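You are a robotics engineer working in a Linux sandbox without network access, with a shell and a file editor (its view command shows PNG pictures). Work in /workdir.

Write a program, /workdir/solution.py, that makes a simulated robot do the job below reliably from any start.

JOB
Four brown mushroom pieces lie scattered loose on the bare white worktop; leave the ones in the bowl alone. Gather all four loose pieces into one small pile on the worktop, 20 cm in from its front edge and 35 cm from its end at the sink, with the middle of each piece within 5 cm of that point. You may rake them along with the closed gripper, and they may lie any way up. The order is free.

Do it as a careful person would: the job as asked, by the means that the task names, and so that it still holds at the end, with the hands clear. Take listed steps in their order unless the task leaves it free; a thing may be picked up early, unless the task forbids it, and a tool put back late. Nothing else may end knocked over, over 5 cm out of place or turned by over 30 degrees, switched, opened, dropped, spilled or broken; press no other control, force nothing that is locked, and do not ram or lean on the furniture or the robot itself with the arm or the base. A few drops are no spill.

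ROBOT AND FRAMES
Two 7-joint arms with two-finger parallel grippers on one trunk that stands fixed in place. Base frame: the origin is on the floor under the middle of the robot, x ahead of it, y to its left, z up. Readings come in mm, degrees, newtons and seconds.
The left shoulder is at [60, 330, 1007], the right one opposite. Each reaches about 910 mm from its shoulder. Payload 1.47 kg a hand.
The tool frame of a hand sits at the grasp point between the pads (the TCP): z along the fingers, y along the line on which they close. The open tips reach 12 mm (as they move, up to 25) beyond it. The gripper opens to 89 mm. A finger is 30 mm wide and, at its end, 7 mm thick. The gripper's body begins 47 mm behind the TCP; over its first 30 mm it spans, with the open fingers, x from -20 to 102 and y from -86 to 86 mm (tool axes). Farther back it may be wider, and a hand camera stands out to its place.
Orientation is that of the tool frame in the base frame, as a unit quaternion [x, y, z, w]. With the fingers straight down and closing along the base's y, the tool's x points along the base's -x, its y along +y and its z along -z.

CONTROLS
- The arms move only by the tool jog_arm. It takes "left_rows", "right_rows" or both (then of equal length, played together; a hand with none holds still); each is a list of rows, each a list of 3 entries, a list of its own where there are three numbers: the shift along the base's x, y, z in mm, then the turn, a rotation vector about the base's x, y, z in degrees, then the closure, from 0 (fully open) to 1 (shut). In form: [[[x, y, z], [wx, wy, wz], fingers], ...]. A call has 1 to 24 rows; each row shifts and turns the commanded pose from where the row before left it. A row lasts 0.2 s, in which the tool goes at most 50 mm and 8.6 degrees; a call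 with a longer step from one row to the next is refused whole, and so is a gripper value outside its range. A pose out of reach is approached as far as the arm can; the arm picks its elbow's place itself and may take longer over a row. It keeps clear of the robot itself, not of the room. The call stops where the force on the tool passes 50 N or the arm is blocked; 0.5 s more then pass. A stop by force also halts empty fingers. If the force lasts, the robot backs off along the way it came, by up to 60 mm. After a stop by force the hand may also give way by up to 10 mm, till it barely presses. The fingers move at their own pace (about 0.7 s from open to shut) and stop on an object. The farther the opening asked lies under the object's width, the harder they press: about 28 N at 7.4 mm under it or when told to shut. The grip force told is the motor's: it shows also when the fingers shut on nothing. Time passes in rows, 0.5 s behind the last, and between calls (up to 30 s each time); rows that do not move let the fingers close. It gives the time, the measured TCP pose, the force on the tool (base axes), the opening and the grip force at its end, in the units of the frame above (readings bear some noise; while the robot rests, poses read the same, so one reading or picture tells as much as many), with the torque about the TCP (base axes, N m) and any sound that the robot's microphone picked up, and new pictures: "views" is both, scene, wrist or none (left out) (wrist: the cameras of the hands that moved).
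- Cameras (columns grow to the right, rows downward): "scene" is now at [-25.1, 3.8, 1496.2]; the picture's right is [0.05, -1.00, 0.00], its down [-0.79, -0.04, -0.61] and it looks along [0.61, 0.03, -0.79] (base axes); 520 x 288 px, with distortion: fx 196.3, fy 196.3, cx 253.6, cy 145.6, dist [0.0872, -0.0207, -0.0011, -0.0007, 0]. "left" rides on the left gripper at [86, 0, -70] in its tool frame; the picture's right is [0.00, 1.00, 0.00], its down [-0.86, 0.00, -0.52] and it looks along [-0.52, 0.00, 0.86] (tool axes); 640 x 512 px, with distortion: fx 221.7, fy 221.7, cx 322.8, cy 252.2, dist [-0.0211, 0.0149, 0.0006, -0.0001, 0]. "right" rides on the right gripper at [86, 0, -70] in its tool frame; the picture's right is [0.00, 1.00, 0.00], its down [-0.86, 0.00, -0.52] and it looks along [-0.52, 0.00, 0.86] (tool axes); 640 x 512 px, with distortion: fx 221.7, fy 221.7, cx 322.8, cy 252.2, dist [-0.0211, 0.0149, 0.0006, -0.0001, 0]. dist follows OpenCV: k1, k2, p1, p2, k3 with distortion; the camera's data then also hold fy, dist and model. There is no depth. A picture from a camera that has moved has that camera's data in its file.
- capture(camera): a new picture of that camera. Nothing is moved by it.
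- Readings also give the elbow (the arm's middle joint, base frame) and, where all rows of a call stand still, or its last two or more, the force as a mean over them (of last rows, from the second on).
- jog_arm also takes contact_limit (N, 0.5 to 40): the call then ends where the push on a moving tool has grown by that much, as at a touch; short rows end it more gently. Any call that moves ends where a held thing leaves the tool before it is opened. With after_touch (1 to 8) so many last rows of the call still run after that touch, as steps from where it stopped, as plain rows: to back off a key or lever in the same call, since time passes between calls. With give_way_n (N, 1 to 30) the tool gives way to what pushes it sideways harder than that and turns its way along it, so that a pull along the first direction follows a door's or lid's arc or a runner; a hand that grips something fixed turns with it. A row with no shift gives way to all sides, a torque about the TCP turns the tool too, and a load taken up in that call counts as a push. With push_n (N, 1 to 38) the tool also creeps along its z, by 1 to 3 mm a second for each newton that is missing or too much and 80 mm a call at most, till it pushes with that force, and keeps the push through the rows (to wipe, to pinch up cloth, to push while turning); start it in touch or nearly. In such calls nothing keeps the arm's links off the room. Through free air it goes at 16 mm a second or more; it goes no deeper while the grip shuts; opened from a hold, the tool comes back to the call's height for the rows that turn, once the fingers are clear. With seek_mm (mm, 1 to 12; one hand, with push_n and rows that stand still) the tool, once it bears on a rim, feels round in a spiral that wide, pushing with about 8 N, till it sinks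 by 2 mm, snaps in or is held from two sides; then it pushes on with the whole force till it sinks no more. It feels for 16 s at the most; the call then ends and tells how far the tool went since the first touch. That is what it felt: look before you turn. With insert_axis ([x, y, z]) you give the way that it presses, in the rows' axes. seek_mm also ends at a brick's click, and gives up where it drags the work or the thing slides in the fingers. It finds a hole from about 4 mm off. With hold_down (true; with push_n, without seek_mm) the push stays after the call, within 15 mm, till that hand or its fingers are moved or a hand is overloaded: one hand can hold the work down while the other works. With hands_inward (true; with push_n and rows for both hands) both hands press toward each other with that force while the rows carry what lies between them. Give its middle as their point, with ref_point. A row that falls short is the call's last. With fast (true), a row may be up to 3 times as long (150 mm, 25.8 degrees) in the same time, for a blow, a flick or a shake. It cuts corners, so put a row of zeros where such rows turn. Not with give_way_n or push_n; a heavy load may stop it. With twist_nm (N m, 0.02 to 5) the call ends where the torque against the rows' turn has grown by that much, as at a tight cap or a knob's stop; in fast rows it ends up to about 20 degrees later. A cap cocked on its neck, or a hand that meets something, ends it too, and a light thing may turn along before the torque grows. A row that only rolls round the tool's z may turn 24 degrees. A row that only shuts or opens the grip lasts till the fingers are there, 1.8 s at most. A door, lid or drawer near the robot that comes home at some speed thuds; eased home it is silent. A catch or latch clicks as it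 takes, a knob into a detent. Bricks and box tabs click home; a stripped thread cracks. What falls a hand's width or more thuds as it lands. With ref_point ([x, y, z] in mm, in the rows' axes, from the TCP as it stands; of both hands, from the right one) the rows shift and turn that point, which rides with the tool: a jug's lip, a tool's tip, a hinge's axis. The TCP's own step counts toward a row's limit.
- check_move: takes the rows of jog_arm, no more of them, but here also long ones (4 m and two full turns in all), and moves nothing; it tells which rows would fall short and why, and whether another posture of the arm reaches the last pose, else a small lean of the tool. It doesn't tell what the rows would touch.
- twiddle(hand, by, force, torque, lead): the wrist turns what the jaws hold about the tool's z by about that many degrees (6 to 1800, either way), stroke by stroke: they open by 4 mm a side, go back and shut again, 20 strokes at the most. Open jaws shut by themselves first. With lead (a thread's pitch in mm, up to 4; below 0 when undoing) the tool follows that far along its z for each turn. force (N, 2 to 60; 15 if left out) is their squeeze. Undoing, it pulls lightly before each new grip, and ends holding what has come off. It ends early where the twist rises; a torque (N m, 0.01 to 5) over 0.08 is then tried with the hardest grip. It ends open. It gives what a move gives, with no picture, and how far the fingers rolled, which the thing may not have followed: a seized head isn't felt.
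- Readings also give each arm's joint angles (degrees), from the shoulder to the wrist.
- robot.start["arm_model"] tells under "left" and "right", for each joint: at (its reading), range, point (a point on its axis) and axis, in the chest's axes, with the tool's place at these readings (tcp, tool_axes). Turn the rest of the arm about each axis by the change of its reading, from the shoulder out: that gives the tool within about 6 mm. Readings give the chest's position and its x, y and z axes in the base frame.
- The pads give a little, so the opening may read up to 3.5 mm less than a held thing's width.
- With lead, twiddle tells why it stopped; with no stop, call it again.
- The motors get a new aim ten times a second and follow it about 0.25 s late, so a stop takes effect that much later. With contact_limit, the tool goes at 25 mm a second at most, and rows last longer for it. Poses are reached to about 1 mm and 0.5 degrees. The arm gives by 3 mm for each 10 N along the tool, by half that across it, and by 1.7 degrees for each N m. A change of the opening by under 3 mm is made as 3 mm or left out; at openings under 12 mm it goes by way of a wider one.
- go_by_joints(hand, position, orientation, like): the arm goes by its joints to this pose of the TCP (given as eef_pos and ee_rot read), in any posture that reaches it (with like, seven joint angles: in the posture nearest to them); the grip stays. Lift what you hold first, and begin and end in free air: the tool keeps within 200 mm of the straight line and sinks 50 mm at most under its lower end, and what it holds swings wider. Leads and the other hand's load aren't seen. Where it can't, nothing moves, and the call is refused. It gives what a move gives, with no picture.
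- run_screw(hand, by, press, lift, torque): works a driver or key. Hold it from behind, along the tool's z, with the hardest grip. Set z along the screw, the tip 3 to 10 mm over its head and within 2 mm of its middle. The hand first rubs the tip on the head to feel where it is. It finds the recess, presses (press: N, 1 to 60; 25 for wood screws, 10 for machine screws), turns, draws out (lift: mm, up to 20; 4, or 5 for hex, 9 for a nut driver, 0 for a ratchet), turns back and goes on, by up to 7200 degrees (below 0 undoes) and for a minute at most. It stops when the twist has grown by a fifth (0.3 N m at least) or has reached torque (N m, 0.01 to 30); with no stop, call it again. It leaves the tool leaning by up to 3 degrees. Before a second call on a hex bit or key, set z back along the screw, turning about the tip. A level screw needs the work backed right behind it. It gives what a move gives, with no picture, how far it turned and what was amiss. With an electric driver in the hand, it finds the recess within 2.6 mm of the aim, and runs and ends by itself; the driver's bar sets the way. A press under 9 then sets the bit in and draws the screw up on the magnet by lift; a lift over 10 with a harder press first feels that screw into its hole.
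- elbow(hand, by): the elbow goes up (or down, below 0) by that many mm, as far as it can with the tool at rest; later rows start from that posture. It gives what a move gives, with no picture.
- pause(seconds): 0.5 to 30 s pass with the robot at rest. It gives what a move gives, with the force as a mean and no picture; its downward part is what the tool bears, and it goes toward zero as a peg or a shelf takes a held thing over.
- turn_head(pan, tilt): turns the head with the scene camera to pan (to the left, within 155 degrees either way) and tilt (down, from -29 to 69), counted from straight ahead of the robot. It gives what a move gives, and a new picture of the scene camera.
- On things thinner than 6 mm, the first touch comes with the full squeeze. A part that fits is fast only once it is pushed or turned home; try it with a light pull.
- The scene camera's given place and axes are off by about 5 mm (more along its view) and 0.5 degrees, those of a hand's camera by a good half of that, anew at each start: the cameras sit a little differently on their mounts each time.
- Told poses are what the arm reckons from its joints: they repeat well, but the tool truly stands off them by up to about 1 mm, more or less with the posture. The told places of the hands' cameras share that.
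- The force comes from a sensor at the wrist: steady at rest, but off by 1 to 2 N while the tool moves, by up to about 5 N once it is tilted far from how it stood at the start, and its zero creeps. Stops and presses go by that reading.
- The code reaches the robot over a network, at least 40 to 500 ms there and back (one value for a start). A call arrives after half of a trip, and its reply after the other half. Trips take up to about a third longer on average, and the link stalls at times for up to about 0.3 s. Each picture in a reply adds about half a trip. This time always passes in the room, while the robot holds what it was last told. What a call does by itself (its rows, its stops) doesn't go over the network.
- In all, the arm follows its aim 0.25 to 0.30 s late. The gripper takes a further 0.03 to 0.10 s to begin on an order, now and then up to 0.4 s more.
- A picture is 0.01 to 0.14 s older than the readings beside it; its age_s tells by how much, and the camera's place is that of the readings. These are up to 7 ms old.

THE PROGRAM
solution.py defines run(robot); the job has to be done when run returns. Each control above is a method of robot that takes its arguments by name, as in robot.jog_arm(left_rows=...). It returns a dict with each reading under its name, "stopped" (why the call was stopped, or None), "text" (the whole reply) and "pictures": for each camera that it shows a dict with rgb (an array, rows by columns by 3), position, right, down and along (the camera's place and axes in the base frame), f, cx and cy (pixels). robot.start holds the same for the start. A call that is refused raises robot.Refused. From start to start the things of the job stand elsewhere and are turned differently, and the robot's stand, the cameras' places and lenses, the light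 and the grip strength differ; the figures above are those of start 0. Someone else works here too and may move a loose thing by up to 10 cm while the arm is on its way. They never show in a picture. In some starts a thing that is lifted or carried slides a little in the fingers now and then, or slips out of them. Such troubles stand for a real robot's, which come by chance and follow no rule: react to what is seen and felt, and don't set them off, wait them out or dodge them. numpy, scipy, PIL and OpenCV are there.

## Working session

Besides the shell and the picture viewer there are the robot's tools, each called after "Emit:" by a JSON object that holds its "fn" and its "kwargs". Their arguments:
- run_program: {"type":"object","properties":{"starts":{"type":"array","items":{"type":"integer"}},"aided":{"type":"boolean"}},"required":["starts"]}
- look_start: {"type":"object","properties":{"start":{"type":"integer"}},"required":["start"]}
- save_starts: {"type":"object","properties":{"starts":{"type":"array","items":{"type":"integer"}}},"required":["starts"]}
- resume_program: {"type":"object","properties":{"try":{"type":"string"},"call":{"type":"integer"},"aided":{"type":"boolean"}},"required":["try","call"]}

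Start 0 reads:
clock: 0.0
left_eef_pos: [349.9, 175.0, 1124.5]
left_ee_rot: [0.001, 1.0, 0.0, 0.001]
left_wrist_force: [0.0, 0.0, 0.0]
left_moment: [0.0, 0.0, 0.0]
left_gripper_width: 89.0
left_grasp_force: 0.1
left_joint angles: [66.6, -32.2, -26.3, 116.7, -13.7, 92.6, -136.9]
left_elbow: [35.1, 445.9, 1280.1]
right_eef_pos: [359.1, -157.8, 1136.9]
right_ee_rot: [0.001, 1.0, 0.001, 0.0]
right_wrist_force: [0.0, 0.0, 0.0]
right_moment: [0.0, 0.0, 0.0]
right_gripper_width: 89.0
right_grasp_force: 0.1
right_joint angles: [62.9, -27.0, -23.6, 112.0, -10.5, 92.9, -138.8]
right_elbow: [37.9, -419.9, 1290.0]
chest position: [-0.0, 0.0, 1006.9]
chest axes: [[1.0, -0.0001, 0.0], [0.0001, 1.0, 0.0], [0.0, 0.0, 1.0]]
head pan, tilt: [2.8, 52.3]
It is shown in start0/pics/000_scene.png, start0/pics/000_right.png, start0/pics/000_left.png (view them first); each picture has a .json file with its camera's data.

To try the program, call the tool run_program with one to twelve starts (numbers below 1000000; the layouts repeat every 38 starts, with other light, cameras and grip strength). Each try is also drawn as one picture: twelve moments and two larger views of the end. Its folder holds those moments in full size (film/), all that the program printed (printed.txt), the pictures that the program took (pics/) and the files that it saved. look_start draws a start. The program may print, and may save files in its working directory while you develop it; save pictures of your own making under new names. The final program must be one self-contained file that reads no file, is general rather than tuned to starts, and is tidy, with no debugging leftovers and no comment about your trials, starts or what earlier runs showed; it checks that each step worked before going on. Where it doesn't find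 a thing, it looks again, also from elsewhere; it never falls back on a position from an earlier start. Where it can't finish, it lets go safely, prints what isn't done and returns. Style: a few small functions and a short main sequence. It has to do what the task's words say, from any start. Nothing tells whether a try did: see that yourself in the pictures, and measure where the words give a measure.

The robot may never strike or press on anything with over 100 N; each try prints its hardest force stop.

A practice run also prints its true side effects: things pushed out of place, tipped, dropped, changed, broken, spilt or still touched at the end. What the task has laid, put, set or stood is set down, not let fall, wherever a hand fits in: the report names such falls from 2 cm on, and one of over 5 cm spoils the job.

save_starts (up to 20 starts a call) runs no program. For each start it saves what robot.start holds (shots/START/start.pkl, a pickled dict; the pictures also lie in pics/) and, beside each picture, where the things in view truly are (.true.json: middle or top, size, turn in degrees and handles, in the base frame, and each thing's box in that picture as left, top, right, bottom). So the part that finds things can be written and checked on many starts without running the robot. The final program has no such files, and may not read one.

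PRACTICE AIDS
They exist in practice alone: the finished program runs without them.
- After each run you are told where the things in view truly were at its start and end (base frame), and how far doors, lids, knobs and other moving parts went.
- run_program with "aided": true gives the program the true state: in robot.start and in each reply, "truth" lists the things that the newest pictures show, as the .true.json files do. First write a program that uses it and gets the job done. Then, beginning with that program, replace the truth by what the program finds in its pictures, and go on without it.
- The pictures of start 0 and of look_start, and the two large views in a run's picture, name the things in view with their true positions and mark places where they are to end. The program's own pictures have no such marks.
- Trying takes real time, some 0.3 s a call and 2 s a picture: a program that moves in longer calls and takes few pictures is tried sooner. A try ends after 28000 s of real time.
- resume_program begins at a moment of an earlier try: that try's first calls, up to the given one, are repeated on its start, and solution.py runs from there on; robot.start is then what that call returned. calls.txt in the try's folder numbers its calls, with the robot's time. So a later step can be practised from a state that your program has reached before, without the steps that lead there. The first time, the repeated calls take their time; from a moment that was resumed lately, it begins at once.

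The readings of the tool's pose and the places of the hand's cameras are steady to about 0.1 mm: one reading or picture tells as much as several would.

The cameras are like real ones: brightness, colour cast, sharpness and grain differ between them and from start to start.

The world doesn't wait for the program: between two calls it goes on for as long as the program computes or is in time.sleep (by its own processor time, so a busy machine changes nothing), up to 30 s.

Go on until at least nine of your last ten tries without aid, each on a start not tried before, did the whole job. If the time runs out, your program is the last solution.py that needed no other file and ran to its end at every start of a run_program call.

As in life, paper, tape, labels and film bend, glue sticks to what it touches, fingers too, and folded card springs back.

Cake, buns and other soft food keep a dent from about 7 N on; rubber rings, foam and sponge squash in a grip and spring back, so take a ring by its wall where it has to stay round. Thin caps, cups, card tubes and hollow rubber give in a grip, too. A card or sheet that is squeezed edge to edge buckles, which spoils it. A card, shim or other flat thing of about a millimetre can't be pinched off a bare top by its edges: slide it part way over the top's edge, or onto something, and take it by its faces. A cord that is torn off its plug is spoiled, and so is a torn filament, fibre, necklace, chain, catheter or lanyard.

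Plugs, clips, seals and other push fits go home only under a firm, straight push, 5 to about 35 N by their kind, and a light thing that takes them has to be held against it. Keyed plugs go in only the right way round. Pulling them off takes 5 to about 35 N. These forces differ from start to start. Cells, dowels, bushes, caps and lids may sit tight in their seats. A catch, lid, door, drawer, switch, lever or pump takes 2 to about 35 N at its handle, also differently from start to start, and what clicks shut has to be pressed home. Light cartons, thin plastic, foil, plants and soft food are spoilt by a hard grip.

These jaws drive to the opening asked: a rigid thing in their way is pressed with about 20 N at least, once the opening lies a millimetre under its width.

```bash
cd /workdir; ls -laR . | head -50; cat start0/pics/*.json
```

```text
.:
total 16
drwxr-xr-x  4 agent agent 4096 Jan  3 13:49 .
drwxr-xr-x 22 root  root  4096 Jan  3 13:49 ..
drwxr-xr-x  2 agent agent 4096 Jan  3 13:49 pics
drwxr-xr-x  3 agent agent 4096 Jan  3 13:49 start0

./pics:
total 8
drwxr-xr-x 2 agent agent 4096 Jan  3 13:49 .
drwxr-xr-x 4 agent agent 4096 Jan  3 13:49 ..

./start0:
total 12
drwxr-xr-x 3 agent agent 4096 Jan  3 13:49 .
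drwxr-xr-x 4 agent agent 4096 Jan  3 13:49 ..
drwxr-xr-x 2 agent agent 4096 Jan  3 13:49 pics

./start0/pics:
total 1092
drwxr-xr-x 2 agent agent   4096 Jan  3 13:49 .
drwxr-xr-x 3 agent agent   4096 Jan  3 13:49 ..
-rw-r--r-- 1 agent agent    273 Jan  1  1970 000_left.json
-rw-r--r-- 1 agent agent 434950 Jan  1  1970 000_left.png
-rw-r--r-- 1 agent agent    274 Jan  1  1970 000_right.json
-rw-r--r-- 1 agent agent 459936 Jan  1  1970 000_right.png
-rw-r--r-- 1 agent agent    273 Jan  1  1970 000_scene.json
-rw-r--r-- 1 agent agent 196050 Jan  1  1970 000_scene.png
{"position": [263.8, 175.4, 1194.9], "right": [0.0035, 1.0, -0.001], "down": [0.8549, -0.0025, 0.5187], "along": [0.5187, -0.0026, -0.8549], "f": 221.7, "cx": 322.8, "cy": 252.2, "fy": 221.7, "dist": [-0.0211, 0.0149, 0.0006, -0.0001, 0], "model": "radial", "age_s": 0.036}{"position": [273.5, -158.0, 1206.7], "right": [0.0021, 1.0, 0.0007], "down": [0.8551, -0.0022, 0.5185], "along": [0.5185, -0.0004, -0.8551], "f": 221.7, "cx": 322.8, "cy": 252.2, "fy": 221.7, "dist": [-0.0211, 0.0149, 0.0006, -0.0001, 0], "model": "radial", "age_s": 0.022}{"position": [-25.1, 3.8, 1496.2], "right": [0.0488, -0.9988, 0.0], "down": [-0.7907, -0.0387, -0.611], "along": [0.6103, 0.0298, -0.7916], "f": 196.3, "cx": 253.6, "cy": 145.6, "fy": 196.3, "dist": [0.0872, -0.0207, -0.0011, -0.0007, 0], "model": "radial", "age_s": 0.018}
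```

View /workdir/start0/pics/000_scene.png

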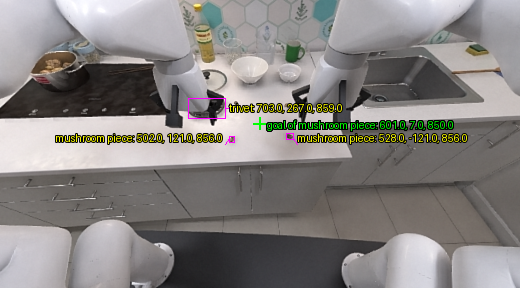

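View /workdir/start0/pics/000_right.png

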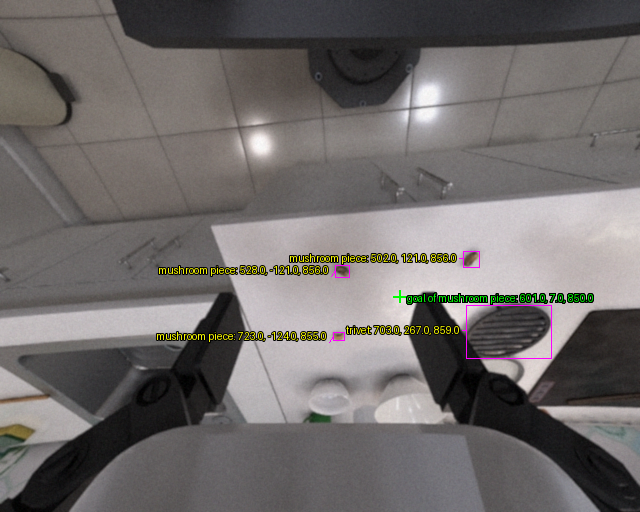

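View /workdir/start0/pics/000_left.png

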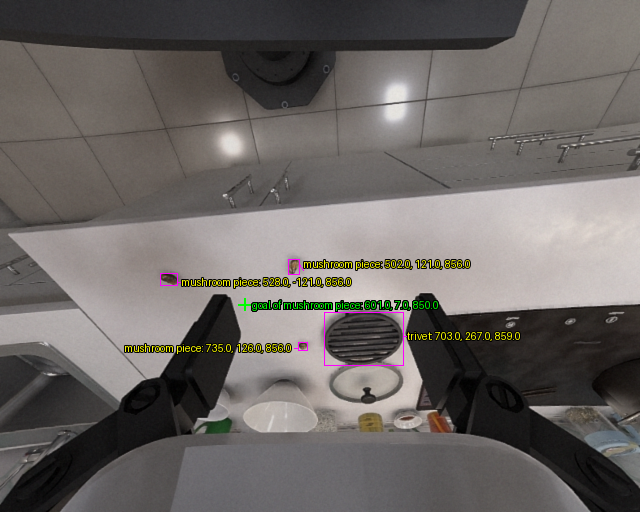

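Emit:
{"fn": "save_starts", "kwargs": {"starts": [0,1,2,3,4,5,6,7,8,9,10,11,12,13,14,15,16,17,18,19]}}

```text
shots/0: start.pkl, pics/000_scene.true.json, pics/000_right.true.json, pics/000_left.true.json
shots/1: start.pkl, pics/000_scene.true.json, pics/000_right.true.json, pics/000_left.true.json
shots/2: start.pkl, pics/000_scene.true.json, pics/000_right.true.json, pics/000_left.true.json
shots/3: start.pkl, pics/000_scene.true.json, pics/000_right.true.json, pics/000_left.true.json
shots/4: start.pkl, pics/000_scene.true.json, pics/000_right.true.json, pics/000_left.true.json
shots/5: start.pkl, pics/000_scene.true.json, pics/000_right.true.json, pics/000_left.true.json
shots/6: start.pkl, pics/000_scene.true.json, pics/000_right.true.json, pics/000_left.true.json
shots/7: start.pkl, pics/000_scene.true.json, pics/000_right.true.json, pics/000_left.true.json
shots/8: start.pkl, pics/000_scene.true.json, pics/000_right.true.json, pics/000_left.true.json
shots/9: start.pkl, pics/000_scene.true.json, pics/000_right.true.json, pics/000_left.true.json
shots/10: start.pkl, pics/000_scene.true.json, pics/000_right.true.json, pics/000_left.true.json
shots/11: start.pkl, pics/000_scene.true.json, pics/000_right.true.json, pics/000_left.true.json
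shots/12: start.pkl, pics/000_scene.true.json, pics/000_right.true.json, pics/000_left.true.json
shots/13: start.pkl, pics/000_scene.true.json, pics/000_right.true.json, pics/000_left.true.json
shots/14: start.pkl, pics/000_scene.true.json, pics/000_right.true.json, pics/000_left.true.json
shots/15: start.pkl, pics/000_scene.true.json, pics/000_right.true.json, pics/000_left.true.json
shots/16: start.pkl, pics/000_scene.true.json, pics/000_right.true.json, pics/000_left.true.json
shots/17: start.pkl, pics/000_scene.true.json, pics/000_right.true.json, pics/000_left.true.json
shots/18: start.pkl, pics/000_scene.true.json, pics/000_right.true.json, pics/000_left.true.json
shots/19: start.pkl, pics/000_scene.true.json, pics/000_right.true.json, pics/000_left.true.json
```

Emit:
{"fn": "look_start", "kwargs": {"start": 1}}

```text
clock: 0.0
left_eef_pos: [335.6, 201.8, 1134.7]
left_ee_rot: [0.0, 1.0, 0.0, -0.001]
left_wrist_force: [0.0, 0.0, 0.0]
left_moment: [0.0, 0.0, 0.0]
left_gripper_width: 88.8
left_grasp_force: 0.0
left_joint angles: [40.0, -32.3, -9.9, 118.2, -5.3, 93.8, -148.7]
left_elbow: [-21.0, 408.9, 1281.9]
right_eef_pos: [373.3, -119.2, 1144.1]
right_ee_rot: [0.0, 1.0, 0.0, 0.001]
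right_wrist_force: [0.0, 0.0, 0.0]
right_moment: [0.0, 0.0, 0.0]
right_gripper_width: 88.8
right_grasp_force: 0.1
right_joint angles: [57.6, -18.9, -18.5, 105.7, -5.9, 92.2, -140.2]
right_elbow: [49.2, -378.9, 1300.0]
chest position: [-0.0, 0.1, 1006.9]
chest axes: [[1.0, 0.0005, 0.0], [-0.0005, 1.0, 0.0], [0.0, 0.0, 1.0]]
head pan, tilt: [-3.9, 51.2]
pictures: runs/002_start1/pics/000_scene.png, runs/002_start1/pics/000_right.png, runs/002_start1/pics/000_left.png
```

```bash
cd /workdir; ls -R shots/0; cat shots/0/pics/*.true.json; python -c "
import pickle
d=pickle.load(open('shots/0/start.pkl','rb'))
for k,v in d.items():
    if k=='pictures':
        for c,p in v.items(): print(c,{a:(b if a!='rgb' else b.shape) for a,b in p.items()})
    else: print(k,repr(v))
"; python -c "import cv2,scipy,numpy,sys;print(cv2.__version__,scipy.__version__,numpy.__version__,sys.version)"; nproc
```

```text
shots/0:
pics
start.pkl

shots/0/pics:
000_left.json
000_left.png
000_left.true.json
000_right.json
000_right.png
000_right.true.json
000_scene.json
000_scene.png
000_scene.true.json
{"time_s": 0.0, "things": [{"name": "mushroom piece", "centre": [502.0, 121.0, 856.0], "size": [33.0, 16.0, 13.0], "yaw": -16.0, "tilt": 2, "foot_top_z": [849.0, 863.0], "box": [288, 259, 299, 274]}, {"name": "right worktop", "top": [719.0, 37.0, 850.0], "size": [660.0, 580.0], "yaw": -85.0}, {"name": "mushroom piece", "centre": [528.0, -121.0, 856.0], "size": [30.0, 21.0, 11.0], "yaw": 46.0, "tilt": 1, "foot_top_z": [850.0, 861.0], "box": [160, 273, 177, 285]}, {"name": "mushroom piece", "centre": [735.0, 126.0, 856.0], "size": [23.0, 19.0, 12.0], "yaw": 27.0, "tilt": 2, "foot_top_z": [849.0, 862.0], "box": [298, 342, 307, 350]}, {"name": "mushroom piece", "centre": [723.0, -124.0, 855.0], "size":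 [26.0, 22.0, 10.0], "yaw": -85.0, "tilt": 6, "foot_top_z": [848.0, 861.0]}, {"name": "trivet", "centre": [703.0, 267.0, 859.0], "size": [180.0, 180.0, 18.0], "yaw": -85.0, "tilt": 0, "foot_top_z": [850.0, 868.0], "box": [324, 312, 403, 365]}]}{"time_s": 0.0, "things": [{"name": "mushroom piece", "centre": [502.0, 121.0, 856.0], "size": [33.0, 16.0, 13.0], "yaw": -16.0, "tilt": 2, "foot_top_z": [849.0, 863.0], "box": [463, 251, 479, 267]}, {"name": "right worktop", "top": [719.0, 37.0, 850.0], "size": [660.0, 580.0], "yaw": -85.0}, {"name": "mushroom piece", "centre": [528.0, -121.0, 856.0], "size": [30.0, 21.0, 11.0], "yaw": 46.0, "tilt": 1, "foot_top_z": [850.0, 861.0], "box": [335, 265, 349, 277]}, {"name": "mushroom piece", "centre": [735.0, 126.0, 856.0], "size": [23.0, 19.0, 12.0], "yaw": 27.0, "tilt": 2, "foot_top_z": [849.0, 862.0]}, {"name": "mushroom piece", "centre": [723.0, -124.0, 855.0], "size": [26.0, 22.0, 10.0], "yaw": -85.0, "tilt": 6, "foot_top_z": [848.0, 861.0], "box": [333, 332, 344, 340]}, {"name": "trivet", "centre": [703.0, 267.0, 859.0], "size": [180.0, 180.0, 18.0], "yaw": -85.0, "tilt": 0, "foot_top_z": [850.0, 868.0], "box": [466, 305, 551, 358]}]}{"time_s": 0.0, "things": [{"name": "mushroom piece", "centre": [502.0, 121.0, 856.0], "size": [33.0, 16.0, 13.0], "yaw": -16.0, "tilt": 2, "foot_top_z": [849.0, 863.0], "box": [229, 136, 234, 142]}, {"name": "right worktop", "top": [719.0, 37.0, 850.0], "size": [660.0, 580.0], "yaw": -85.0}, {"name": "mushroom piece", "centre": [528.0, -121.0, 856.0], "size": [30.0, 21.0, 11.0], "yaw": 46.0, "tilt": 1, "foot_top_z": [850.0, 861.0], "box": [286, 133, 293, 139]}, {"name": "mushroom piece", "centre": [735.0, 126.0, 856.0], "size": [23.0, 19.0, 12.0], "yaw": 27.0, "tilt": 2, "foot_top_z": [849.0, 862.0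]}, {"name": "mushroom piece", "centre": [723.0, -124.0, 855.0], "size": [26.0, 22.0, 10.0], "yaw": -85.0, "tilt": 6, "foot_top_z": [848.0, 861.0]}, {"name": "trivet", "centre": [703.0, 267.0, 859.0], "size": [180.0, 180.0, 18.0], "yaw": -85.0, "tilt": 0, "foot_top_z": [850.0, 868.0], "box": [188, 98, 225, 118]}]}stopped None
text 'clock: 0.0\nleft_eef_pos: [349.9, 175.0, 1124.5]\nleft_ee_rot: [0.001, 1.0, 0.0, 0.001]\nleft_wrist_force: [0.0, 0.0, 0.0]\nleft_moment: [0.0, 0.0, 0.0]\nleft_gripper_width: 89.0\nleft_grasp_force: 0.1\nleft_joint angles: [66.6, -32.2, -26.3, 116.7, -13.7, 92.6, -136.9]\nleft_elbow: [35.1, 445.9, 1280.1]\nright_eef_pos: [359.1, -157.8, 1136.9]\nright_ee_rot: [0.001, 1.0, 0.001, 0.0]\nright_wrist_force: [0.0, 0.0, 0.0]\nright_moment: [0.0, 0.0, 0.0]\nright_gripper_width: 89.0\nright_grasp_force: 0.1\nright_joint angles: [62.9, -27.0, -23.6, 112.0, -10.5, 92.9, -138.8]\nright_elbow: [37.9, -419.9, 1290.0]\nchest position: [-0.0, 0.0, 1006.9]\nchest axes: [[1.0, -0.0001, 0.0], [0.0001, 1.0, 0.0], [0.0, 0.0, 1.0]]\nhead pan, tilt: [2.8, 52.3]'
clock 0.0
left_eef_pos [349.9, 175.0, 1124.5]
left_ee_rot [0.001, 1.0, 0.0, 0.001]
left_wrist_force [0.0, 0.0, 0.0]
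left_moment [0.0, 0.0, 0.0]
left_gripper_width 89.0
left_grasp_force 0.1
left_joint angles [66.6, -32.2, -26.3, 116.7, -13.7, 92.6, -136.9]
left_elbow [35.1, 445.9, 1280.1]
right_eef_pos [359.1, -157.8, 1136.9]
right_ee_rot [0.001, 1.0, 0.001, 0.0]
right_wrist_force [0.0, 0.0, 0.0]
right_moment [0.0, 0.0, 0.0]
right_gripper_width 89.0
right_grasp_force 0.1
right_joint angles [62.9, -27.0, -23.6, 112.0, -10.5, 92.9, -138.8]
right_elbow [37.9, -419.9, 1290.0]
chest position [-0.0, 0.0, 1006.9]
chest axes [[1.0, -0.0001, 0.0], [0.0001, 1.0, 0.0], [0.0, 0.0, 1.0]]
head pan, tilt [2.8, 52.3]
scene {'position': array([ -25.1,    3.8, 1496.2]), 'right': array([ 0.0488, -0.9988,  0.    ]), 'down': array([-0.7907, -0.0387, -0.611 ]), 'along': array([ 0.6103,  0.0298, -0.7916]), 'f': 196.3, 'cx': 253.6, 'cy': 145.6, 'fy': 196.3, 'dist': array([ 0.0872, -0.0207, -0.0011, -0.0007,  0.    ]), 'model': 'radial', 'age_s': 0.018, 'rgb': (288, 520, 3)}
right {'position': array([ 273.5, -158. , 1206.7]), 'right': array([2.1e-03, 1.0e+00, 7.0e-04]), 'down': array([ 0.8551, -0.0022,  0.5185]), 'along': array([ 5.185e-01, -4.000e-04, -8.551e-01]), 'f': 221.7, 'cx': 322.8, 'cy': 252.2, 'fy': 221.7, 'dist': array([-0.0211,  0.0149,  0.0006, -0.0001,  0.    ]), 'model': 'radial', 'age_s': 0.022, 'rgb': (512, 640, 3)}
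left {'position': array([ 263.8,  175.4, 1194.9]), 'right': array([ 0.0035,  1.    , -0.001 ]), 'down': array([ 0.8549, -0.0025,  0.5187]), 'along': array([ 0.5187, -0.0026, -0.8549]), 'f': 221.7, 'cx': 322.8, 'cy': 252.2, 'fy': 221.7, 'dist': array([-0.0211,  0.0149,  0.0006, -0.0001,  0.    ]), 'model': 'radial', 'age_s': 0.036, 'rgb': (512, 640, 3)}
arm_model {'left': {'at': [66.6, -32.18, -26.27, 116.67, -13.68, 92.62, -136.87], 'range': [[-175.0, 175.0], [-116.0, 118.0], [-175.0, 175.0], [-3.0, 181.0], [-175.0, 175.0], [-95.0, 178.0], [-175.0, 175.0]], 'point': [[60.0, 330.0, 0.0], [60.0, 330.0, 0.0], [-2.0, 473.2, 248.0], [35.2, 445.9, 273.1], [294.2, 227.1, 364.4], [294.2, 227.1, 364.4], [349.7, 175.0, 267.5]], 'axis': [[0.0, 0.0, -1.0], [0.9178, 0.3971, 0.0], [0.2115, -0.4889, -0.8463], [0.6742, 0.6999, -0.2358], [-0.7273, 0.6848, -0.0469], [0.6855, 0.7281, 0.0006], [-0.0013, 0.0005, 1.0]], 'slides': [False, False, False, False, False, False, False], 'tcp': [349.9, 174.9, 117.7], 'tool_axes': [[-1.0, 0.0025, -0.0013], [0.0025, 1.0, -0.0005], [0.0013, -0.0005, -1.0]]}, 'right': {'at': [62.91, -27.01, -23.57, 112.05, -10.46, 92.87, -138.81], 'range': [[-175.0, 175.0], [-116.0, 118.0], [-175.0, 175.0], [-3.0, 181.0], [-175.0, 175.0], [-95.0, 178.0], [-175.0, 175.0]], 'point': [[60.0, -330.0, 0.0], [60.0, -330.0, 0.0], [-0.6, -448.5, 261.0], [37.6, -419.9, 282.9], [301.6, -208.0, 376.6], [301.6, -208.0, 376.6], [358.9, -157.9, 279.7]], 'axis': [[0.0, 0.0, 1.0], [-0.8903, 0.4553, 0.0], [-0.2068, -0.4043, 0.8909], [-0.6539, 0.7345, 0.1816], [0.7522, 0.6569, 0.0514], [-0.6578, 0.7532, 0.0003], [0.0008, 0.001, -1.0]], 'slides': [False, False, False, False, False, False, False], 'tcp': [359.0, -157.8, 129.9], 'tool_axes': [[-1.0, 0.001, -0.0008], [0.001, 1.0, 0.001], [0.0008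, 0.001, -1.0]]}}
4.12.0 1.16.1 2.3.5 3.13.15 (main, Aug  5 2026, 12:25:43) [GCC 15.3.0]
2
```

Emit:
{"fn": "save_starts", "kwargs": {"starts": [20,21,22,23,24,25,26,27,28,29,30,31,32,33,34,35,36,37]}}

```text
shots/20: start.pkl, pics/000_scene.true.json, pics/000_right.true.json, pics/000_left.true.json
shots/21: start.pkl, pics/000_scene.true.json, pics/000_right.true.json, pics/000_left.true.json
shots/22: start.pkl, pics/000_scene.true.json, pics/000_right.true.json, pics/000_left.true.json
shots/23: start.pkl, pics/000_scene.true.json, pics/000_right.true.json, pics/000_left.true.json
shots/24: start.pkl, pics/000_scene.true.json, pics/000_right.true.json, pics/000_left.true.json
shots/25: start.pkl, pics/000_scene.true.json, pics/000_right.true.json, pics/000_left.true.json
shots/26: start.pkl, pics/000_scene.true.json, pics/000_right.true.json, pics/000_left.true.json
shots/27: start.pkl, pics/000_scene.true.json, pics/000_right.true.json, pics/000_left.true.json
shots/28: start.pkl, pics/000_scene.true.json, pics/000_right.true.json, pics/000_left.true.json
shots/29: start.pkl, pics/000_scene.true.json, pics/000_right.true.json, pics/000_left.true.json
shots/30: start.pkl, pics/000_scene.true.json, pics/000_right.true.json, pics/000_left.true.json
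shots/31: start.pkl, pics/000_scene.true.json, pics/000_right.true.json, pics/000_left.true.json
shots/32: start.pkl, pics/000_scene.true.json, pics/000_right.true.json, pics/000_left.true.json
shots/33: start.pkl, pics/000_scene.true.json, pics/000_right.true.json, pics/000_left.true.json
shots/34: start.pkl, pics/000_scene.true.json, pics/000_right.true.json, pics/000_left.true.json
shots/35: start.pkl, pics/000_scene.true.json, pics/000_right.true.json, pics/000_left.true.json
shots/36: start.pkl, pics/000_scene.true.json, pics/000_right.true.json, pics/000_left.true.json
shots/37: start.pkl, pics/000_scene.true.json, pics/000_right.true.json, pics/000_left.true.json
```

View /workdir/runs/002_start1/pics/000_scene.png

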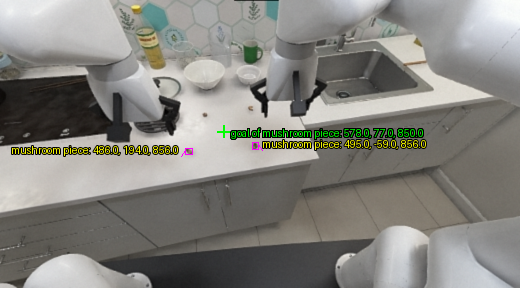

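```bash
cd /workdir; cat > tab.py <<'E'
import json,numpy as np,pickle
for s in range(38):
    th={}
    for c in ['scene','left','right']:
        for t in json.load(open(f'shots/{s}/pics/000_{c}.true.json'))['things']:
            th[(t['name'],tuple(t.get('centre',t.get('top'))))]=t
    w=[t for t in th.values() if t['name']=='right worktop'][0]
    a=np.radians(w['yaw']); ex=np.array([np.cos(a),np.sin(a)]); ey=np.array([-np.sin(a),np.cos(a)])
    c=np.array(w['top'][:2])
    corner=c+ex*w['size'][0]/2-ey*w['size'][1]/2
    print(s,w['top'],w['size'],w['yaw'],'corner',corner.round())
    for t in th.values():
        if t is w: continue
        p=np.array(t.get('centre',t.get('top'))[:2])-corner
        print('    ',t['name'],t.get('centre'),'in %.0f along %.0f'%(p@ey,-p@ex),t['size'],round(t['yaw']-w['yaw']),t.get('tilt'))
E
python tab.py
```

```text
0 [719.0, 37.0, 850.0] [660.0, 580.0] -85.0 corner [ 459. -317.]
     mushroom piece [502.0, 121.0, 856.0] in 81 along 433 [33.0, 16.0, 13.0] 69 2
     mushroom piece [528.0, -121.0, 856.0] in 86 along 189 [30.0, 21.0, 11.0] 131 1
     mushroom piece [735.0, 126.0, 856.0] in 314 along 417 [23.0, 19.0, 12.0] 112 2
     mushroom piece [723.0, -124.0, 855.0] in 280 along 169 [26.0, 22.0, 10.0] 0 6
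     trivet [703.0, 267.0, 859.0] in 294 along 561 [180.0, 180.0, 18.0] 0 0
1 [695.0, 111.0, 850.0] [660.0, 580.0] -83.0 corner [ 447. -252.]
     mushroom piece [486.0, 194.0, 856.0] in 93 along 438 [33.0, 16.0, 13.0] 130 2
     mushroom piece [495.0, -59.0, 856.0] in 71 along 186 [30.0, 21.0, 11.0] 242 1
     mushroom piece [684.0, 146.0, 856.0] in 283 along 366 [23.0, 19.0, 12.0] -75 2
     mushroom piece [715.0, -57.0, 855.0] in 289 along 161 [26.0, 22.0, 10.0] 81 6
2 [716.0, 46.0, 850.0] [660.0, 580.0] -86.0 corner [ 450. -303.]
     mushroom piece [523.0, 132.0, 856.0] in 103 along 429 [33.0, 16.0, 13.0] 0 2
     mushroom piece [549.0, -138.0, 856.0] in 111 along 158 [30.0, 21.0, 11.0] 248 1
     mushroom piece [727.0, 120.0, 856.0] in 306 along 403 [23.0, 19.0, 12.0] -62 2
     mushroom piece [714.0, -147.0, 855.0] in 275 along 138 [26.0, 22.0, 10.0] 194 6
     trivet [705.0, 276.0, 859.0] in 295 along 560 [180.0, 180.0, 18.0] 0 0
3 [675.0, 10.0, 850.0] [660.0, 580.0] -87.0 corner [ 403. -335.]
     mushroom piece [473.0, 186.0, 856.0] in 97 along 516 [33.0, 16.0, 13.0] 221 2
     mushroom piece [500.0, -154.0, 856.0] in 107 along 175 [30.0, 21.0, 11.0] 114 1
     mushroom piece [630.0, 102.0, 856.0] in 250 along 424 [23.0, 19.0, 12.0] 16 2
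     mushroom piece [683.0, -169.0, 855.0] in 289 along 151 [26.0, 22.0, 10.0] 50 6
     trivet [669.0, 240.0, 859.0] in 296 along 560 [180.0, 180.0, 18.0] 0 0
4 [684.0, 31.0, 850.0] [660.0, 580.0] -92.0 corner [ 383. -289.]
     mushroom piece [500.0, 140.0, 856.0] in 102 along 433 [33.0, 16.0, 13.0] -8 2
     mushroom piece [494.0, -118.0, 856.0] in 105 along 174 [30.0, 21.0, 11.0] -41 1
     mushroom piece [650.0, 104.0, 856.0] in 253 along 402 [23.0, 19.0, 12.0] 85 2
     mushroom piece [667.0, -130.0, 855.0] in 279 along 169 [26.0, 22.0, 10.0] -1 6
     trivet [698.0, 260.0, 859.0] in 296 along 559 [180.0, 180.0, 18.0] 0 0
5 [693.0, 97.0, 850.0] [660.0, 580.0] -87.0 corner [ 421. -248.]
     mushroom piece [513.0, 195.0, 856.0] in 115 along 437 [33.0, 16.0, 13.0] 142 2
     mushroom piece [509.0, -70.0, 856.0] in 98 along 173 [30.0, 21.0, 11.0] 266 1
     mushroom piece [633.0, 185.0, 856.0] in 235 along 421 [23.0, 19.0, 12.0] -81 2
     mushroom piece [679.0, -82.0, 855.0] in 267 along 152 [26.0, 22.0, 10.0] -5 6
     trivet [684.0, 327.0, 859.0] in 293 along 560 [180.0, 180.0, 18.0] 0 0
6 [648.0, 60.0, 850.0] [660.0, 580.0] -87.0 corner [ 376. -285.]
     mushroom piece [421.0, 179.0, 856.0] in 70 along 461 [33.0, 16.0, 13.0] -87 2
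     mushroom piece [460.0, -120.0, 856.0] in 93 along 160 [30.0, 21.0, 11.0] 0 1
     mushroom piece [606.0, 153.0, 856.0] in 253 along 425 [23.0, 19.0, 12.0] 65 2
     mushroom piece [639.0, -92.0, 855.0] in 273 along 179 [26.0, 22.0, 10.0] 24 6
     trivet [641.0, 290.0, 859.0] in 295 along 560 [180.0, 180.0, 18.0] 0 0
7 [675.0, -25.0, 850.0] [660.0, 580.0] -96.0 corner [ 352. -323.]
     mushroom piece [484.0, 82.0, 856.0] in 89 along 416 [33.0, 16.0, 13.0] 2 2
     mushroom piece [451.0, -156.0, 856.0] in 81 along 176 [30.0, 21.0, 11.0] -43 1
     mushroom piece [659.0, 20.0, 856.0] in 269 along 373 [23.0, 19.0, 12.0] -55 2
     mushroom piece [649.0, -194.0, 855.0] in 282 along 159 [26.0, 22.0, 10.0] -73 6
     trivet [706.0, 203.0, 859.0] in 297 along 560 [180.0, 180.0, 18.0] 0 0
8 [625.0, -38.0, 850.0] [660.0, 580.0] -97.0 corner [ 297. -330.]
     mushroom piece [449.0, 153.0, 856.0] in 92 along 498 [33.0, 16.0, 13.0] 148 2
     mushroom piece [391.0, -197.0, 856.0] in 77 along 144 [30.0, 21.0, 11.0] -82 1
     mushroom piece [650.0, 69.0, 856.0] in 302 along 439 [23.0, 19.0, 12.0] 3 2
     mushroom piece [615.0, -203.0, 855.0] in 300 along 165 [26.0, 22.0, 10.0] -41 6
     trivet [656.0, 190.0, 859.0] in 293 along 560 [180.0, 180.0, 18.0] 0 0
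     rice bowl [810.0, -261.0, 877.0] in 501 along 131 [118.0, 118.0, 55.0] 0 0
9 [650.0, 68.0, 850.0] [660.0, 580.0] -88.0 corner [ 372. -272.]
     mushroom piece [461.0, 194.0, 856.0] in 106 along 463 [33.0, 16.0, 13.0] -80 2
     mushroom piece [456.0, -107.0, 856.0] in 90 along 162 [30.0, 21.0, 11.0] -1 1
     mushroom piece [666.0, 168.0, 856.0] in 309 along 429 [23.0, 19.0, 12.0] 172 2
     mushroom piece [677.0, -74.0, 855.0] in 312 along 187 [26.0, 22.0, 10.0] -19 6
     trivet [649.0, 298.0, 859.0] in 297 along 560 [180.0, 180.0, 18.0] 0 0
10 [710.0, 88.0, 850.0] [660.0, 580.0] -85.0 corner [ 450. -266.]
     mushroom piece [487.0, 149.0, 856.0] in 73 along 410 [33.0, 16.0, 13.0] 50 2
     mushroom piece [522.0, -48.0, 856.0] in 91 along 211 [30.0, 21.0, 11.0] 33 1
     mushroom piece [649.0, 144.0, 856.0] in 234 along 391 [23.0, 19.0, 12.0] -49 2
     mushroom piece [702.0, -63.0, 855.0] in 269 along 180 [26.0, 22.0, 10.0] -32 6
     trivet [697.0, 317.0, 859.0] in 297 along 559 [180.0, 180.0, 18.0] 0 0
11 [647.0, 19.0, 850.0] [660.0, 580.0] -92.0 corner [ 346. -301.]
     mushroom piece [455.0, 206.0, 856.0] in 92 along 510 [33.0, 16.0, 13.0] 106 2
     mushroom piece [459.0, -130.0, 856.0] in 107 along 175 [30.0, 21.0, 11.0] 169 1
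     mushroom piece [667.0, 109.0, 856.0] in 307 along 421 [23.0, 19.0, 12.0] 4 2
     mushroom piece [619.0, -124.0, 855.0] in 267 along 186 [26.0, 22.0, 10.0] 73 6
     trivet [659.0, 249.0, 859.0] in 294 along 560 [180.0, 180.0, 18.0] 0 0
12 [662.0, -38.0, 850.0] [660.0, 580.0] -92.0 corner [ 361. -358.]
     mushroom piece [482.0, 130.0, 856.0] in 104 along 492 [33.0, 16.0, 13.0] 73 2
     mushroom piece [473.0, -185.0, 856.0] in 106 along 176 [30.0, 21.0, 11.0] -56 1
     mushroom piece [630.0, 70.0, 856.0] in 254 along 437 [23.0, 19.0, 12.0] 147 2
     mushroom piece [593.0, -207.0, 855.0] in 227 along 159 [26.0, 22.0, 10.0] 183 6
     trivet [675.0, 191.0, 859.0] in 295 along 559 [180.0, 180.0, 18.0] 0 0
13 [669.0, 98.0, 850.0] [660.0, 580.0] -84.0 corner [ 415. -261.]
     mushroom piece [446.0, 226.0, 856.0] in 82 along 481 [33.0, 16.0, 13.0] 240 2
     mushroom piece [490.0, -120.0, 856.0] in 89 along 132 [30.0, 21.0, 11.0] -30 1
     mushroom piece [610.0, 199.0, 856.0] in 242 along 437 [23.0, 19.0, 12.0] 107 2
     mushroom piece [660.0, -82.0, 855.0] in 262 along 152 [26.0, 22.0, 10.0] 129 6
     trivet [649.0, 328.0, 859.0] in 294 along 561 [180.0, 180.0, 18.0] 0 0
14 [719.0, -38.0, 850.0] [660.0, 580.0] -93.0 corner [ 412. -352.]
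     mushroom piece [509.0, 122.0, 856.0] in 72 along 479 [33.0, 16.0, 13.0] 38 2
     mushroom piece [475.0, -214.0, 856.0] in 56 along 141 [30.0, 21.0, 11.0] -53 1
     mushroom piece [684.0, 63.0, 856.0] in 250 along 429 [23.0, 19.0, 12.0] 66 2
     mushroom piece [690.0, -220.0, 855.0] in 271 along 147 [26.0, 22.0, 10.0] -75 6
15 [636.0, 27.0, 850.0] [660.0, 580.0] -93.0 corner [ 329. -287.]
     mushroom piece [456.0, 174.0, 856.0] in 103 along 467 [33.0, 16.0, 13.0] 83 2
     mushroom piece [435.0, -137.0, 856.0] in 98 along 156 [30.0, 21.0, 11.0] 168 1
     mushroom piece [612.0, 135.0, 856.0] in 260 along 437 [23.0, 19.0, 12.0] 99 2
     mushroom piece [631.0, -156.0, 855.0] in 295 along 147 [26.0, 22.0, 10.0] 134 6
     trivet [655.0, 256.0, 859.0] in 297 along 560 [180.0, 180.0, 18.0] 0 0
16 [668.0, -50.0, 850.0] [660.0, 580.0] -94.0 corner [ 356. -359.]
     mushroom piece [467.0, 80.0, 856.0] in 80 along 446 [33.0, 16.0, 13.0] 29 2
     mushroom piece [443.0, -194.0, 856.0] in 76 along 171 [30.0, 21.0, 11.0] 205 1
     mushroom piece [626.0, 48.0, 856.0] in 241 along 425 [23.0, 19.0, 12.0] 124 2
     mushroom piece [612.0, -234.0, 855.0] in 247 along 143 [26.0, 22.0, 10.0] 263 6
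     trivet [687.0, 179.0, 859.0] in 293 along 560 [180.0, 180.0, 18.0] 0 0
17 [641.0, 75.0, 850.0] [660.0, 580.0] -85.0 corner [ 381. -279.]
     mushroom piece [446.0, 169.0, 856.0] in 104 along 441 [33.0, 16.0, 13.0] 74 2
     mushroom piece [479.0, -124.0, 856.0] in 111 along 146 [30.0, 21.0, 11.0] 7 1
     mushroom piece [609.0, 155.0, 856.0] in 265 along 412 [23.0, 19.0, 12.0] 206 2
     mushroom piece [640.0, -126.0, 855.0] in 271 along 130 [26.0, 22.0, 10.0] -22 6
     trivet [624.0, 305.0, 859.0] in 293 along 561 [180.0, 180.0, 18.0] 0 0
18 [711.0, 41.0, 850.0] [660.0, 580.0] -86.0 corner [ 445. -308.]
     mushroom piece [505.0, 177.0, 856.0] in 94 along 480 [33.0, 16.0, 13.0] 223 2
     mushroom piece [527.0, -144.0, 856.0] in 94 along 158 [30.0, 21.0, 11.0] 0 1
     mushroom piece [686.0, 107.0, 856.0] in 270 along 398 [23.0, 19.0, 12.0] 225 2
     mushroom piece [704.0, -141.0, 855.0] in 270 along 149 [26.0, 22.0, 10.0] 69 6
     trivet [699.0, 271.0, 859.0] in 294 along 560 [180.0, 180.0, 18.0] 0 0
19 [645.0, -35.0, 850.0] [660.0, 580.0] -92.0 corner [ 344. -355.]
     mushroom piece [451.0, 101.0, 856.0] in 91 along 459 [33.0, 16.0, 13.0] 0 2
     mushroom piece [436.0, -167.0, 856.0] in 86 along 191 [30.0, 21.0, 11.0] 168 1
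     mushroom piece [612.0, 62.0, 856.0] in 254 along 426 [23.0, 19.0, 12.0] 161 2
     mushroom piece [592.0, -197.0, 855.0] in 243 along 166 [26.0, 22.0, 10.0] 107 6
     trivet [659.0, 194.0, 859.0] in 296 along 559 [180.0, 180.0, 18.0] 0 0
20 [678.0, -21.0, 850.0] [660.0, 580.0] -92.0 corner [ 377. -341.]
     mushroom piece [483.0, 102.0, 856.0] in 91 along 446 [33.0, 16.0, 13.0] 5 2
     mushroom piece [457.0, -199.0, 856.0] in 75 along 144 [30.0, 21.0, 11.0] 221 1
     mushroom piece [676.0, 42.0, 856.0] in 286 along 393 [23.0, 19.0, 12.0] -65 2
     mushroom piece [660.0, -225.0, 855.0] in 279 along 125 [26.0, 22.0, 10.0] -34 6
     trivet [691.0, 208.0, 859.0] in 295 along 559 [180.0, 180.0, 18.0] 0 0
21 [636.0, 25.0, 850.0] [660.0, 580.0] -86.0 corner [ 370. -324.]
     mushroom piece [426.0, 100.0, 856.0] in 86 along 419 [33.0, 16.0, 13.0] 239 2
     mushroom piece [460.0, -161.0, 856.0] in 101 along 157 [30.0, 21.0, 11.0] 146 1
     mushroom piece [601.0, 47.0, 856.0] in 257 along 354 [23.0, 19.0, 12.0] 103 2
     mushroom piece [645.0, -120.0, 855.0] in 289 along 185 [26.0, 22.0, 10.0] 190 6
     trivet [623.0, 255.0, 859.0] in 293 along 560 [180.0, 180.0, 18.0] 0 0
22 [702.0, -52.0, 850.0] [660.0, 580.0] -94.0 corner [ 390. -361.]
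     mushroom piece [502.0, 140.0, 856.0] in 77 along 508 [33.0, 16.0, 13.0] -74 2
     mushroom piece [473.0, -219.0, 856.0] in 73 along 147 [30.0, 21.0, 11.0] 160 1
     mushroom piece [704.0, 43.0, 856.0] in 285 along 425 [23.0, 19.0, 12.0] 135 2
     mushroom piece [681.0, -211.0, 855.0] in 280 along 170 [26.0, 22.0, 10.0] 0 6
     trivet [723.0, 177.0, 859.0] in 295 along 560 [180.0, 180.0, 18.0] 0 0
23 [641.0, 69.0, 850.0] [660.0, 580.0] -87.0 corner [ 369. -276.]
     mushroom piece [459.0, 205.0, 856.0] in 115 along 475 [33.0, 16.0, 13.0] 241 2
     mushroom piece [467.0, -133.0, 856.0] in 106 along 137 [30.0, 21.0, 11.0] 15 1
     mushroom piece [634.0, 157.0, 856.0] in 288 along 418 [23.0, 19.0, 12.0] 146 2
     mushroom piece [613.0, -110.0, 855.0] in 253 along 153 [26.0, 22.0, 10.0] 93 6
     trivet [635.0, 298.0, 859.0] in 296 along 559 [180.0, 180.0, 18.0] 0 0
24 [713.0, -18.0, 850.0] [660.0, 580.0] -95.0 corner [ 395. -321.]
     mushroom piece [526.0, 128.0, 856.0] in 91 along 459 [33.0, 16.0, 13.0] 0 2
     mushroom piece [500.0, -146.0, 856.0] in 89 along 184 [30.0, 21.0, 11.0] 189 1
     mushroom piece [701.0, 28.0, 856.0] in 274 along 375 [23.0, 19.0, 12.0] 229 2
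     mushroom piece [689.0, -177.0, 855.0] in 280 along 170 [26.0, 22.0, 10.0] 0 6
25 [661.0, 87.0, 850.0] [660.0, 580.0] -87.0 corner [ 389. -258.]
     mushroom piece [458.0, 180.0, 856.0] in 92 along 433 [33.0, 16.0, 13.0] -82 2
     mushroom piece [454.0, -91.0, 856.0] in 74 along 163 [30.0, 21.0, 11.0] 146 1
     mushroom piece [658.0, 120.0, 856.0] in 289 along 363 [23.0, 19.0, 12.0] 186 2
     mushroom piece [681.0, -108.0, 855.0] in 300 along 134 [26.0, 22.0, 10.0] 202 6
     trivet [655.0, 317.0, 859.0] in 296 along 560 [180.0, 180.0, 18.0] 0 0
26 [667.0, 50.0, 850.0] [660.0, 580.0] -88.0 corner [ 389. -290.]
     mushroom piece [471.0, 130.0, 856.0] in 97 along 417 [33.0, 16.0, 13.0] -16 2
     mushroom piece [472.0, -136.0, 856.0] in 89 along 151 [30.0, 21.0, 11.0] 12 1
     mushroom piece [659.0, 112.0, 856.0] in 284 along 392 [23.0, 19.0, 12.0] -37 2
     mushroom piece [684.0, -125.0, 855.0] in 301 along 155 [26.0, 22.0, 10.0] 155 6
     trivet [665.0, 280.0, 859.0] in 296 along 560 [180.0, 180.0, 18.0] 0 0
27 [716.0, -32.0, 850.0] [660.0, 580.0] -95.0 corner [ 398. -335.]
     mushroom piece [532.0, 145.0, 856.0] in 91 along 490 [33.0, 16.0, 13.0] 147 2
     mushroom piece [503.0, -183.0, 856.0] in 91 along 161 [30.0, 21.0, 11.0] 0 1
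     mushroom piece [692.0, 38.0, 856.0] in 260 along 398 [23.0, 19.0, 12.0] 89 2
     mushroom piece [695.0, -200.0, 855.0] in 284 along 161 [26.0, 22.0, 10.0] 222 6
28 [635.0, 20.0, 850.0] [660.0, 580.0] -87.0 corner [ 363. -325.]
     mushroom piece [440.0, 145.0, 856.0] in 102 along 465 [33.0, 16.0, 13.0] 64 2
     mushroom piece [469.0, -117.0, 856.0] in 117 along 202 [30.0, 21.0, 11.0] 218 1
     mushroom piece [630.0, 108.0, 856.0] in 290 along 418 [23.0, 19.0, 12.0] 61 2
     mushroom piece [615.0, -128.0, 855.0] in 262 along 183 [26.0, 22.0, 10.0] 138 6
     trivet [629.0, 250.0, 859.0] in 296 along 560 [180.0, 180.0, 18.0] 0 0
29 [692.0, -44.0, 850.0] [660.0, 580.0] -92.0 corner [ 391. -364.]
     mushroom piece [514.0, 96.0, 856.0] in 107 along 464 [33.0, 16.0, 13.0] 5 2
     mushroom piece [487.0, -224.0, 856.0] in 91 along 143 [30.0, 21.0, 11.0] -86 1
     mushroom piece [686.0, 61.0, 856.0] in 280 along 435 [23.0, 19.0, 12.0] 250 2
     mushroom piece [698.0, -217.0, 855.0] in 302 along 157 [26.0, 22.0, 10.0] 250 6
     trivet [704.0, 186.0, 859.0] in 294 along 560 [180.0, 180.0, 18.0] 0 0
30 [641.0, -36.0, 850.0] [660.0, 580.0] -95.0 corner [ 323. -339.]
     mushroom piece [435.0, 75.0, 856.0] in 75 along 423 [33.0, 16.0, 13.0] -30 2
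     mushroom piece [413.0, -175.0, 856.0] in 75 along 172 [30.0, 21.0, 11.0] -69 1
     mushroom piece [625.0, -27.0, 856.0] in 273 along 338 [23.0, 19.0, 12.0] 244 2
     mushroom piece [573.0, -201.0, 855.0] in 237 along 160 [26.0, 22.0, 10.0] 166 6
     trivet [667.0, 193.0, 859.0] in 296 along 560 [180.0, 180.0, 18.0] 0 0
31 [699.0, 42.0, 850.0] [660.0, 580.0] -89.0 corner [ 415. -293.]
     mushroom piece [493.0, 133.0, 856.0] in 86 along 425 [33.0, 16.0, 13.0] 166 2
     mushroom piece [502.0, -142.0, 856.0] in 90 along 149 [30.0, 21.0, 11.0] 122 1
     mushroom piece [682.0, 110.0, 856.0] in 274 along 398 [23.0, 19.0, 12.0] 36 2
     mushroom piece [700.0, -161.0, 855.0] in 287 along 127 [26.0, 22.0, 10.0] 115 6
     trivet [702.0, 272.0, 859.0] in 297 along 560 [180.0, 180.0, 18.0] 0 0
32 [672.0, -29.0, 850.0] [660.0, 580.0] -97.0 corner [ 344. -321.]
     mushroom piece [475.0, 83.0, 856.0] in 81 along 417 [33.0, 16.0, 13.0] 25 2
     mushroom piece [444.0, -217.0, 856.0] in 87 along 116 [30.0, 21.0, 11.0] 267 1
     mushroom piece [656.0, 34.0, 856.0] in 266 along 391 [23.0, 19.0, 12.0] 218 2
     mushroom piece [593.0, -215.0, 855.0] in 234 along 136 [26.0, 22.0, 10.0] 142 6
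     trivet [705.0, 198.0, 859.0] in 295 along 559 [180.0, 180.0, 18.0] 0 0
33 [661.0, 36.0, 850.0] [660.0, 580.0] -92.0 corner [ 360. -284.]
     mushroom piece [461.0, 211.0, 856.0] in 84 along 498 [33.0, 16.0, 13.0] 224 2
     mushroom piece [457.0, -128.0, 856.0] in 92 along 159 [30.0, 21.0, 11.0] 0 1
     mushroom piece [681.0, 122.0, 856.0] in 307 along 417 [23.0, 19.0, 12.0] 69 2
     mushroom piece [645.0, -125.0, 855.0] in 280 along 169 [26.0, 22.0, 10.0] 0 6
     trivet [673.0, 265.0, 859.0] in 294 along 559 [180.0, 180.0, 18.0] 0 0
34 [696.0, 56.0, 850.0] [660.0, 580.0] -86.0 corner [ 430. -293.]
     mushroom piece [476.0, 123.0, 856.0] in 75 along 412 [33.0, 16.0, 13.0] 5 2
     mushroom piece [497.0, -178.0, 856.0] in 75 along 110 [30.0, 21.0, 11.0] 138 1
     mushroom piece [688.0, 58.0, 856.0] in 282 along 333 [23.0, 19.0, 12.0] 145 2
     mushroom piece [699.0, -139.0, 855.0] in 279 along 135 [26.0, 22.0, 10.0] 108 6
     trivet [684.0, 286.0, 859.0] in 294 along 560 [180.0, 180.0, 18.0] 0 0
35 [710.0, 111.0, 850.0] [660.0, 580.0] -83.0 corner [ 462. -252.]
     mushroom piece [494.0, 243.0, 856.0] in 92 along 487 [33.0, 16.0, 13.0] 65 2
     mushroom piece [520.0, -68.0, 856.0] in 80 along 175 [30.0, 21.0, 11.0] 176 1
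     mushroom piece [666.0, 174.0, 856.0] in 254 along 398 [23.0, 19.0, 12.0] -26 2
     mushroom piece [687.0, -41.0, 855.0] in 249 along 182 [26.0, 22.0, 10.0] 51 6
     trivet [688.0, 340.0, 859.0] in 296 along 560 [180.0, 180.0, 18.0] 0 0
36 [664.0, -84.0, 850.0] [660.0, 580.0] -96.0 corner [ 341. -382.]
     mushroom piece [486.0, 109.0, 856.0] in 93 along 503 [33.0, 16.0, 13.0] 27 2
     mushroom piece [442.0, -208.0, 856.0] in 82 along 183 [30.0, 21.0, 11.0] 206 1
     mushroom piece [653.0, 25.0, 856.0] in 268 along 437 [23.0, 19.0, 12.0] 230 2
     mushroom piece [595.0, -215.0, 855.0] in 235 along 193 [26.0, 22.0, 10.0] -17 6
     trivet [694.0, 144.0, 859.0] in 296 along 560 [180.0, 180.0, 18.0] 0 0
37 [690.0, -6.0, 850.0] [660.0, 580.0] -89.0 corner [ 406. -341.]
     mushroom piece [504.0, 108.0, 856.0] in 106 along 447 [33.0, 16.0, 13.0] 56 2
     mushroom piece [510.0, -120.0, 856.0] in 108 along 219 [30.0, 21.0, 11.0] 50 1
     mushroom piece [661.0, 90.0, 856.0] in 263 along 426 [23.0, 19.0, 12.0] 1 2
     mushroom piece [663.0, -148.0, 855.0] in 261 along 188 [26.0, 22.0, 10.0] 226 6
     trivet [693.0, 224.0, 859.0] in 297 along 560 [180.0, 180.0, 18.0] 0 0
```

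```bash
cd /workdir; python -c "
import cv2,numpy as np
ims=[cv2.resize(cv2.imread(f'shots/{s}/pics/000_scene.png')[0:200,100:420],None,fx=2.6,fy=2.6,interpolation=cv2.INTER_CUBIC) for s in (0,8,21,35)]
cv2.imwrite('pics/a.png',np.vstack([np.hstack(ims[:2]),np.hstack(ims[2:])]))
ims=[cv2.imread(f'shots/{s}/pics/000_{c}.png') for s in (3,8,14) for c in ('right','left')]
cv2.imwrite('pics/b.png',np.vstack([np.hstack(ims[i:i+2]) for i in (0,2,4)]))
"
```

```text
(no output)
```

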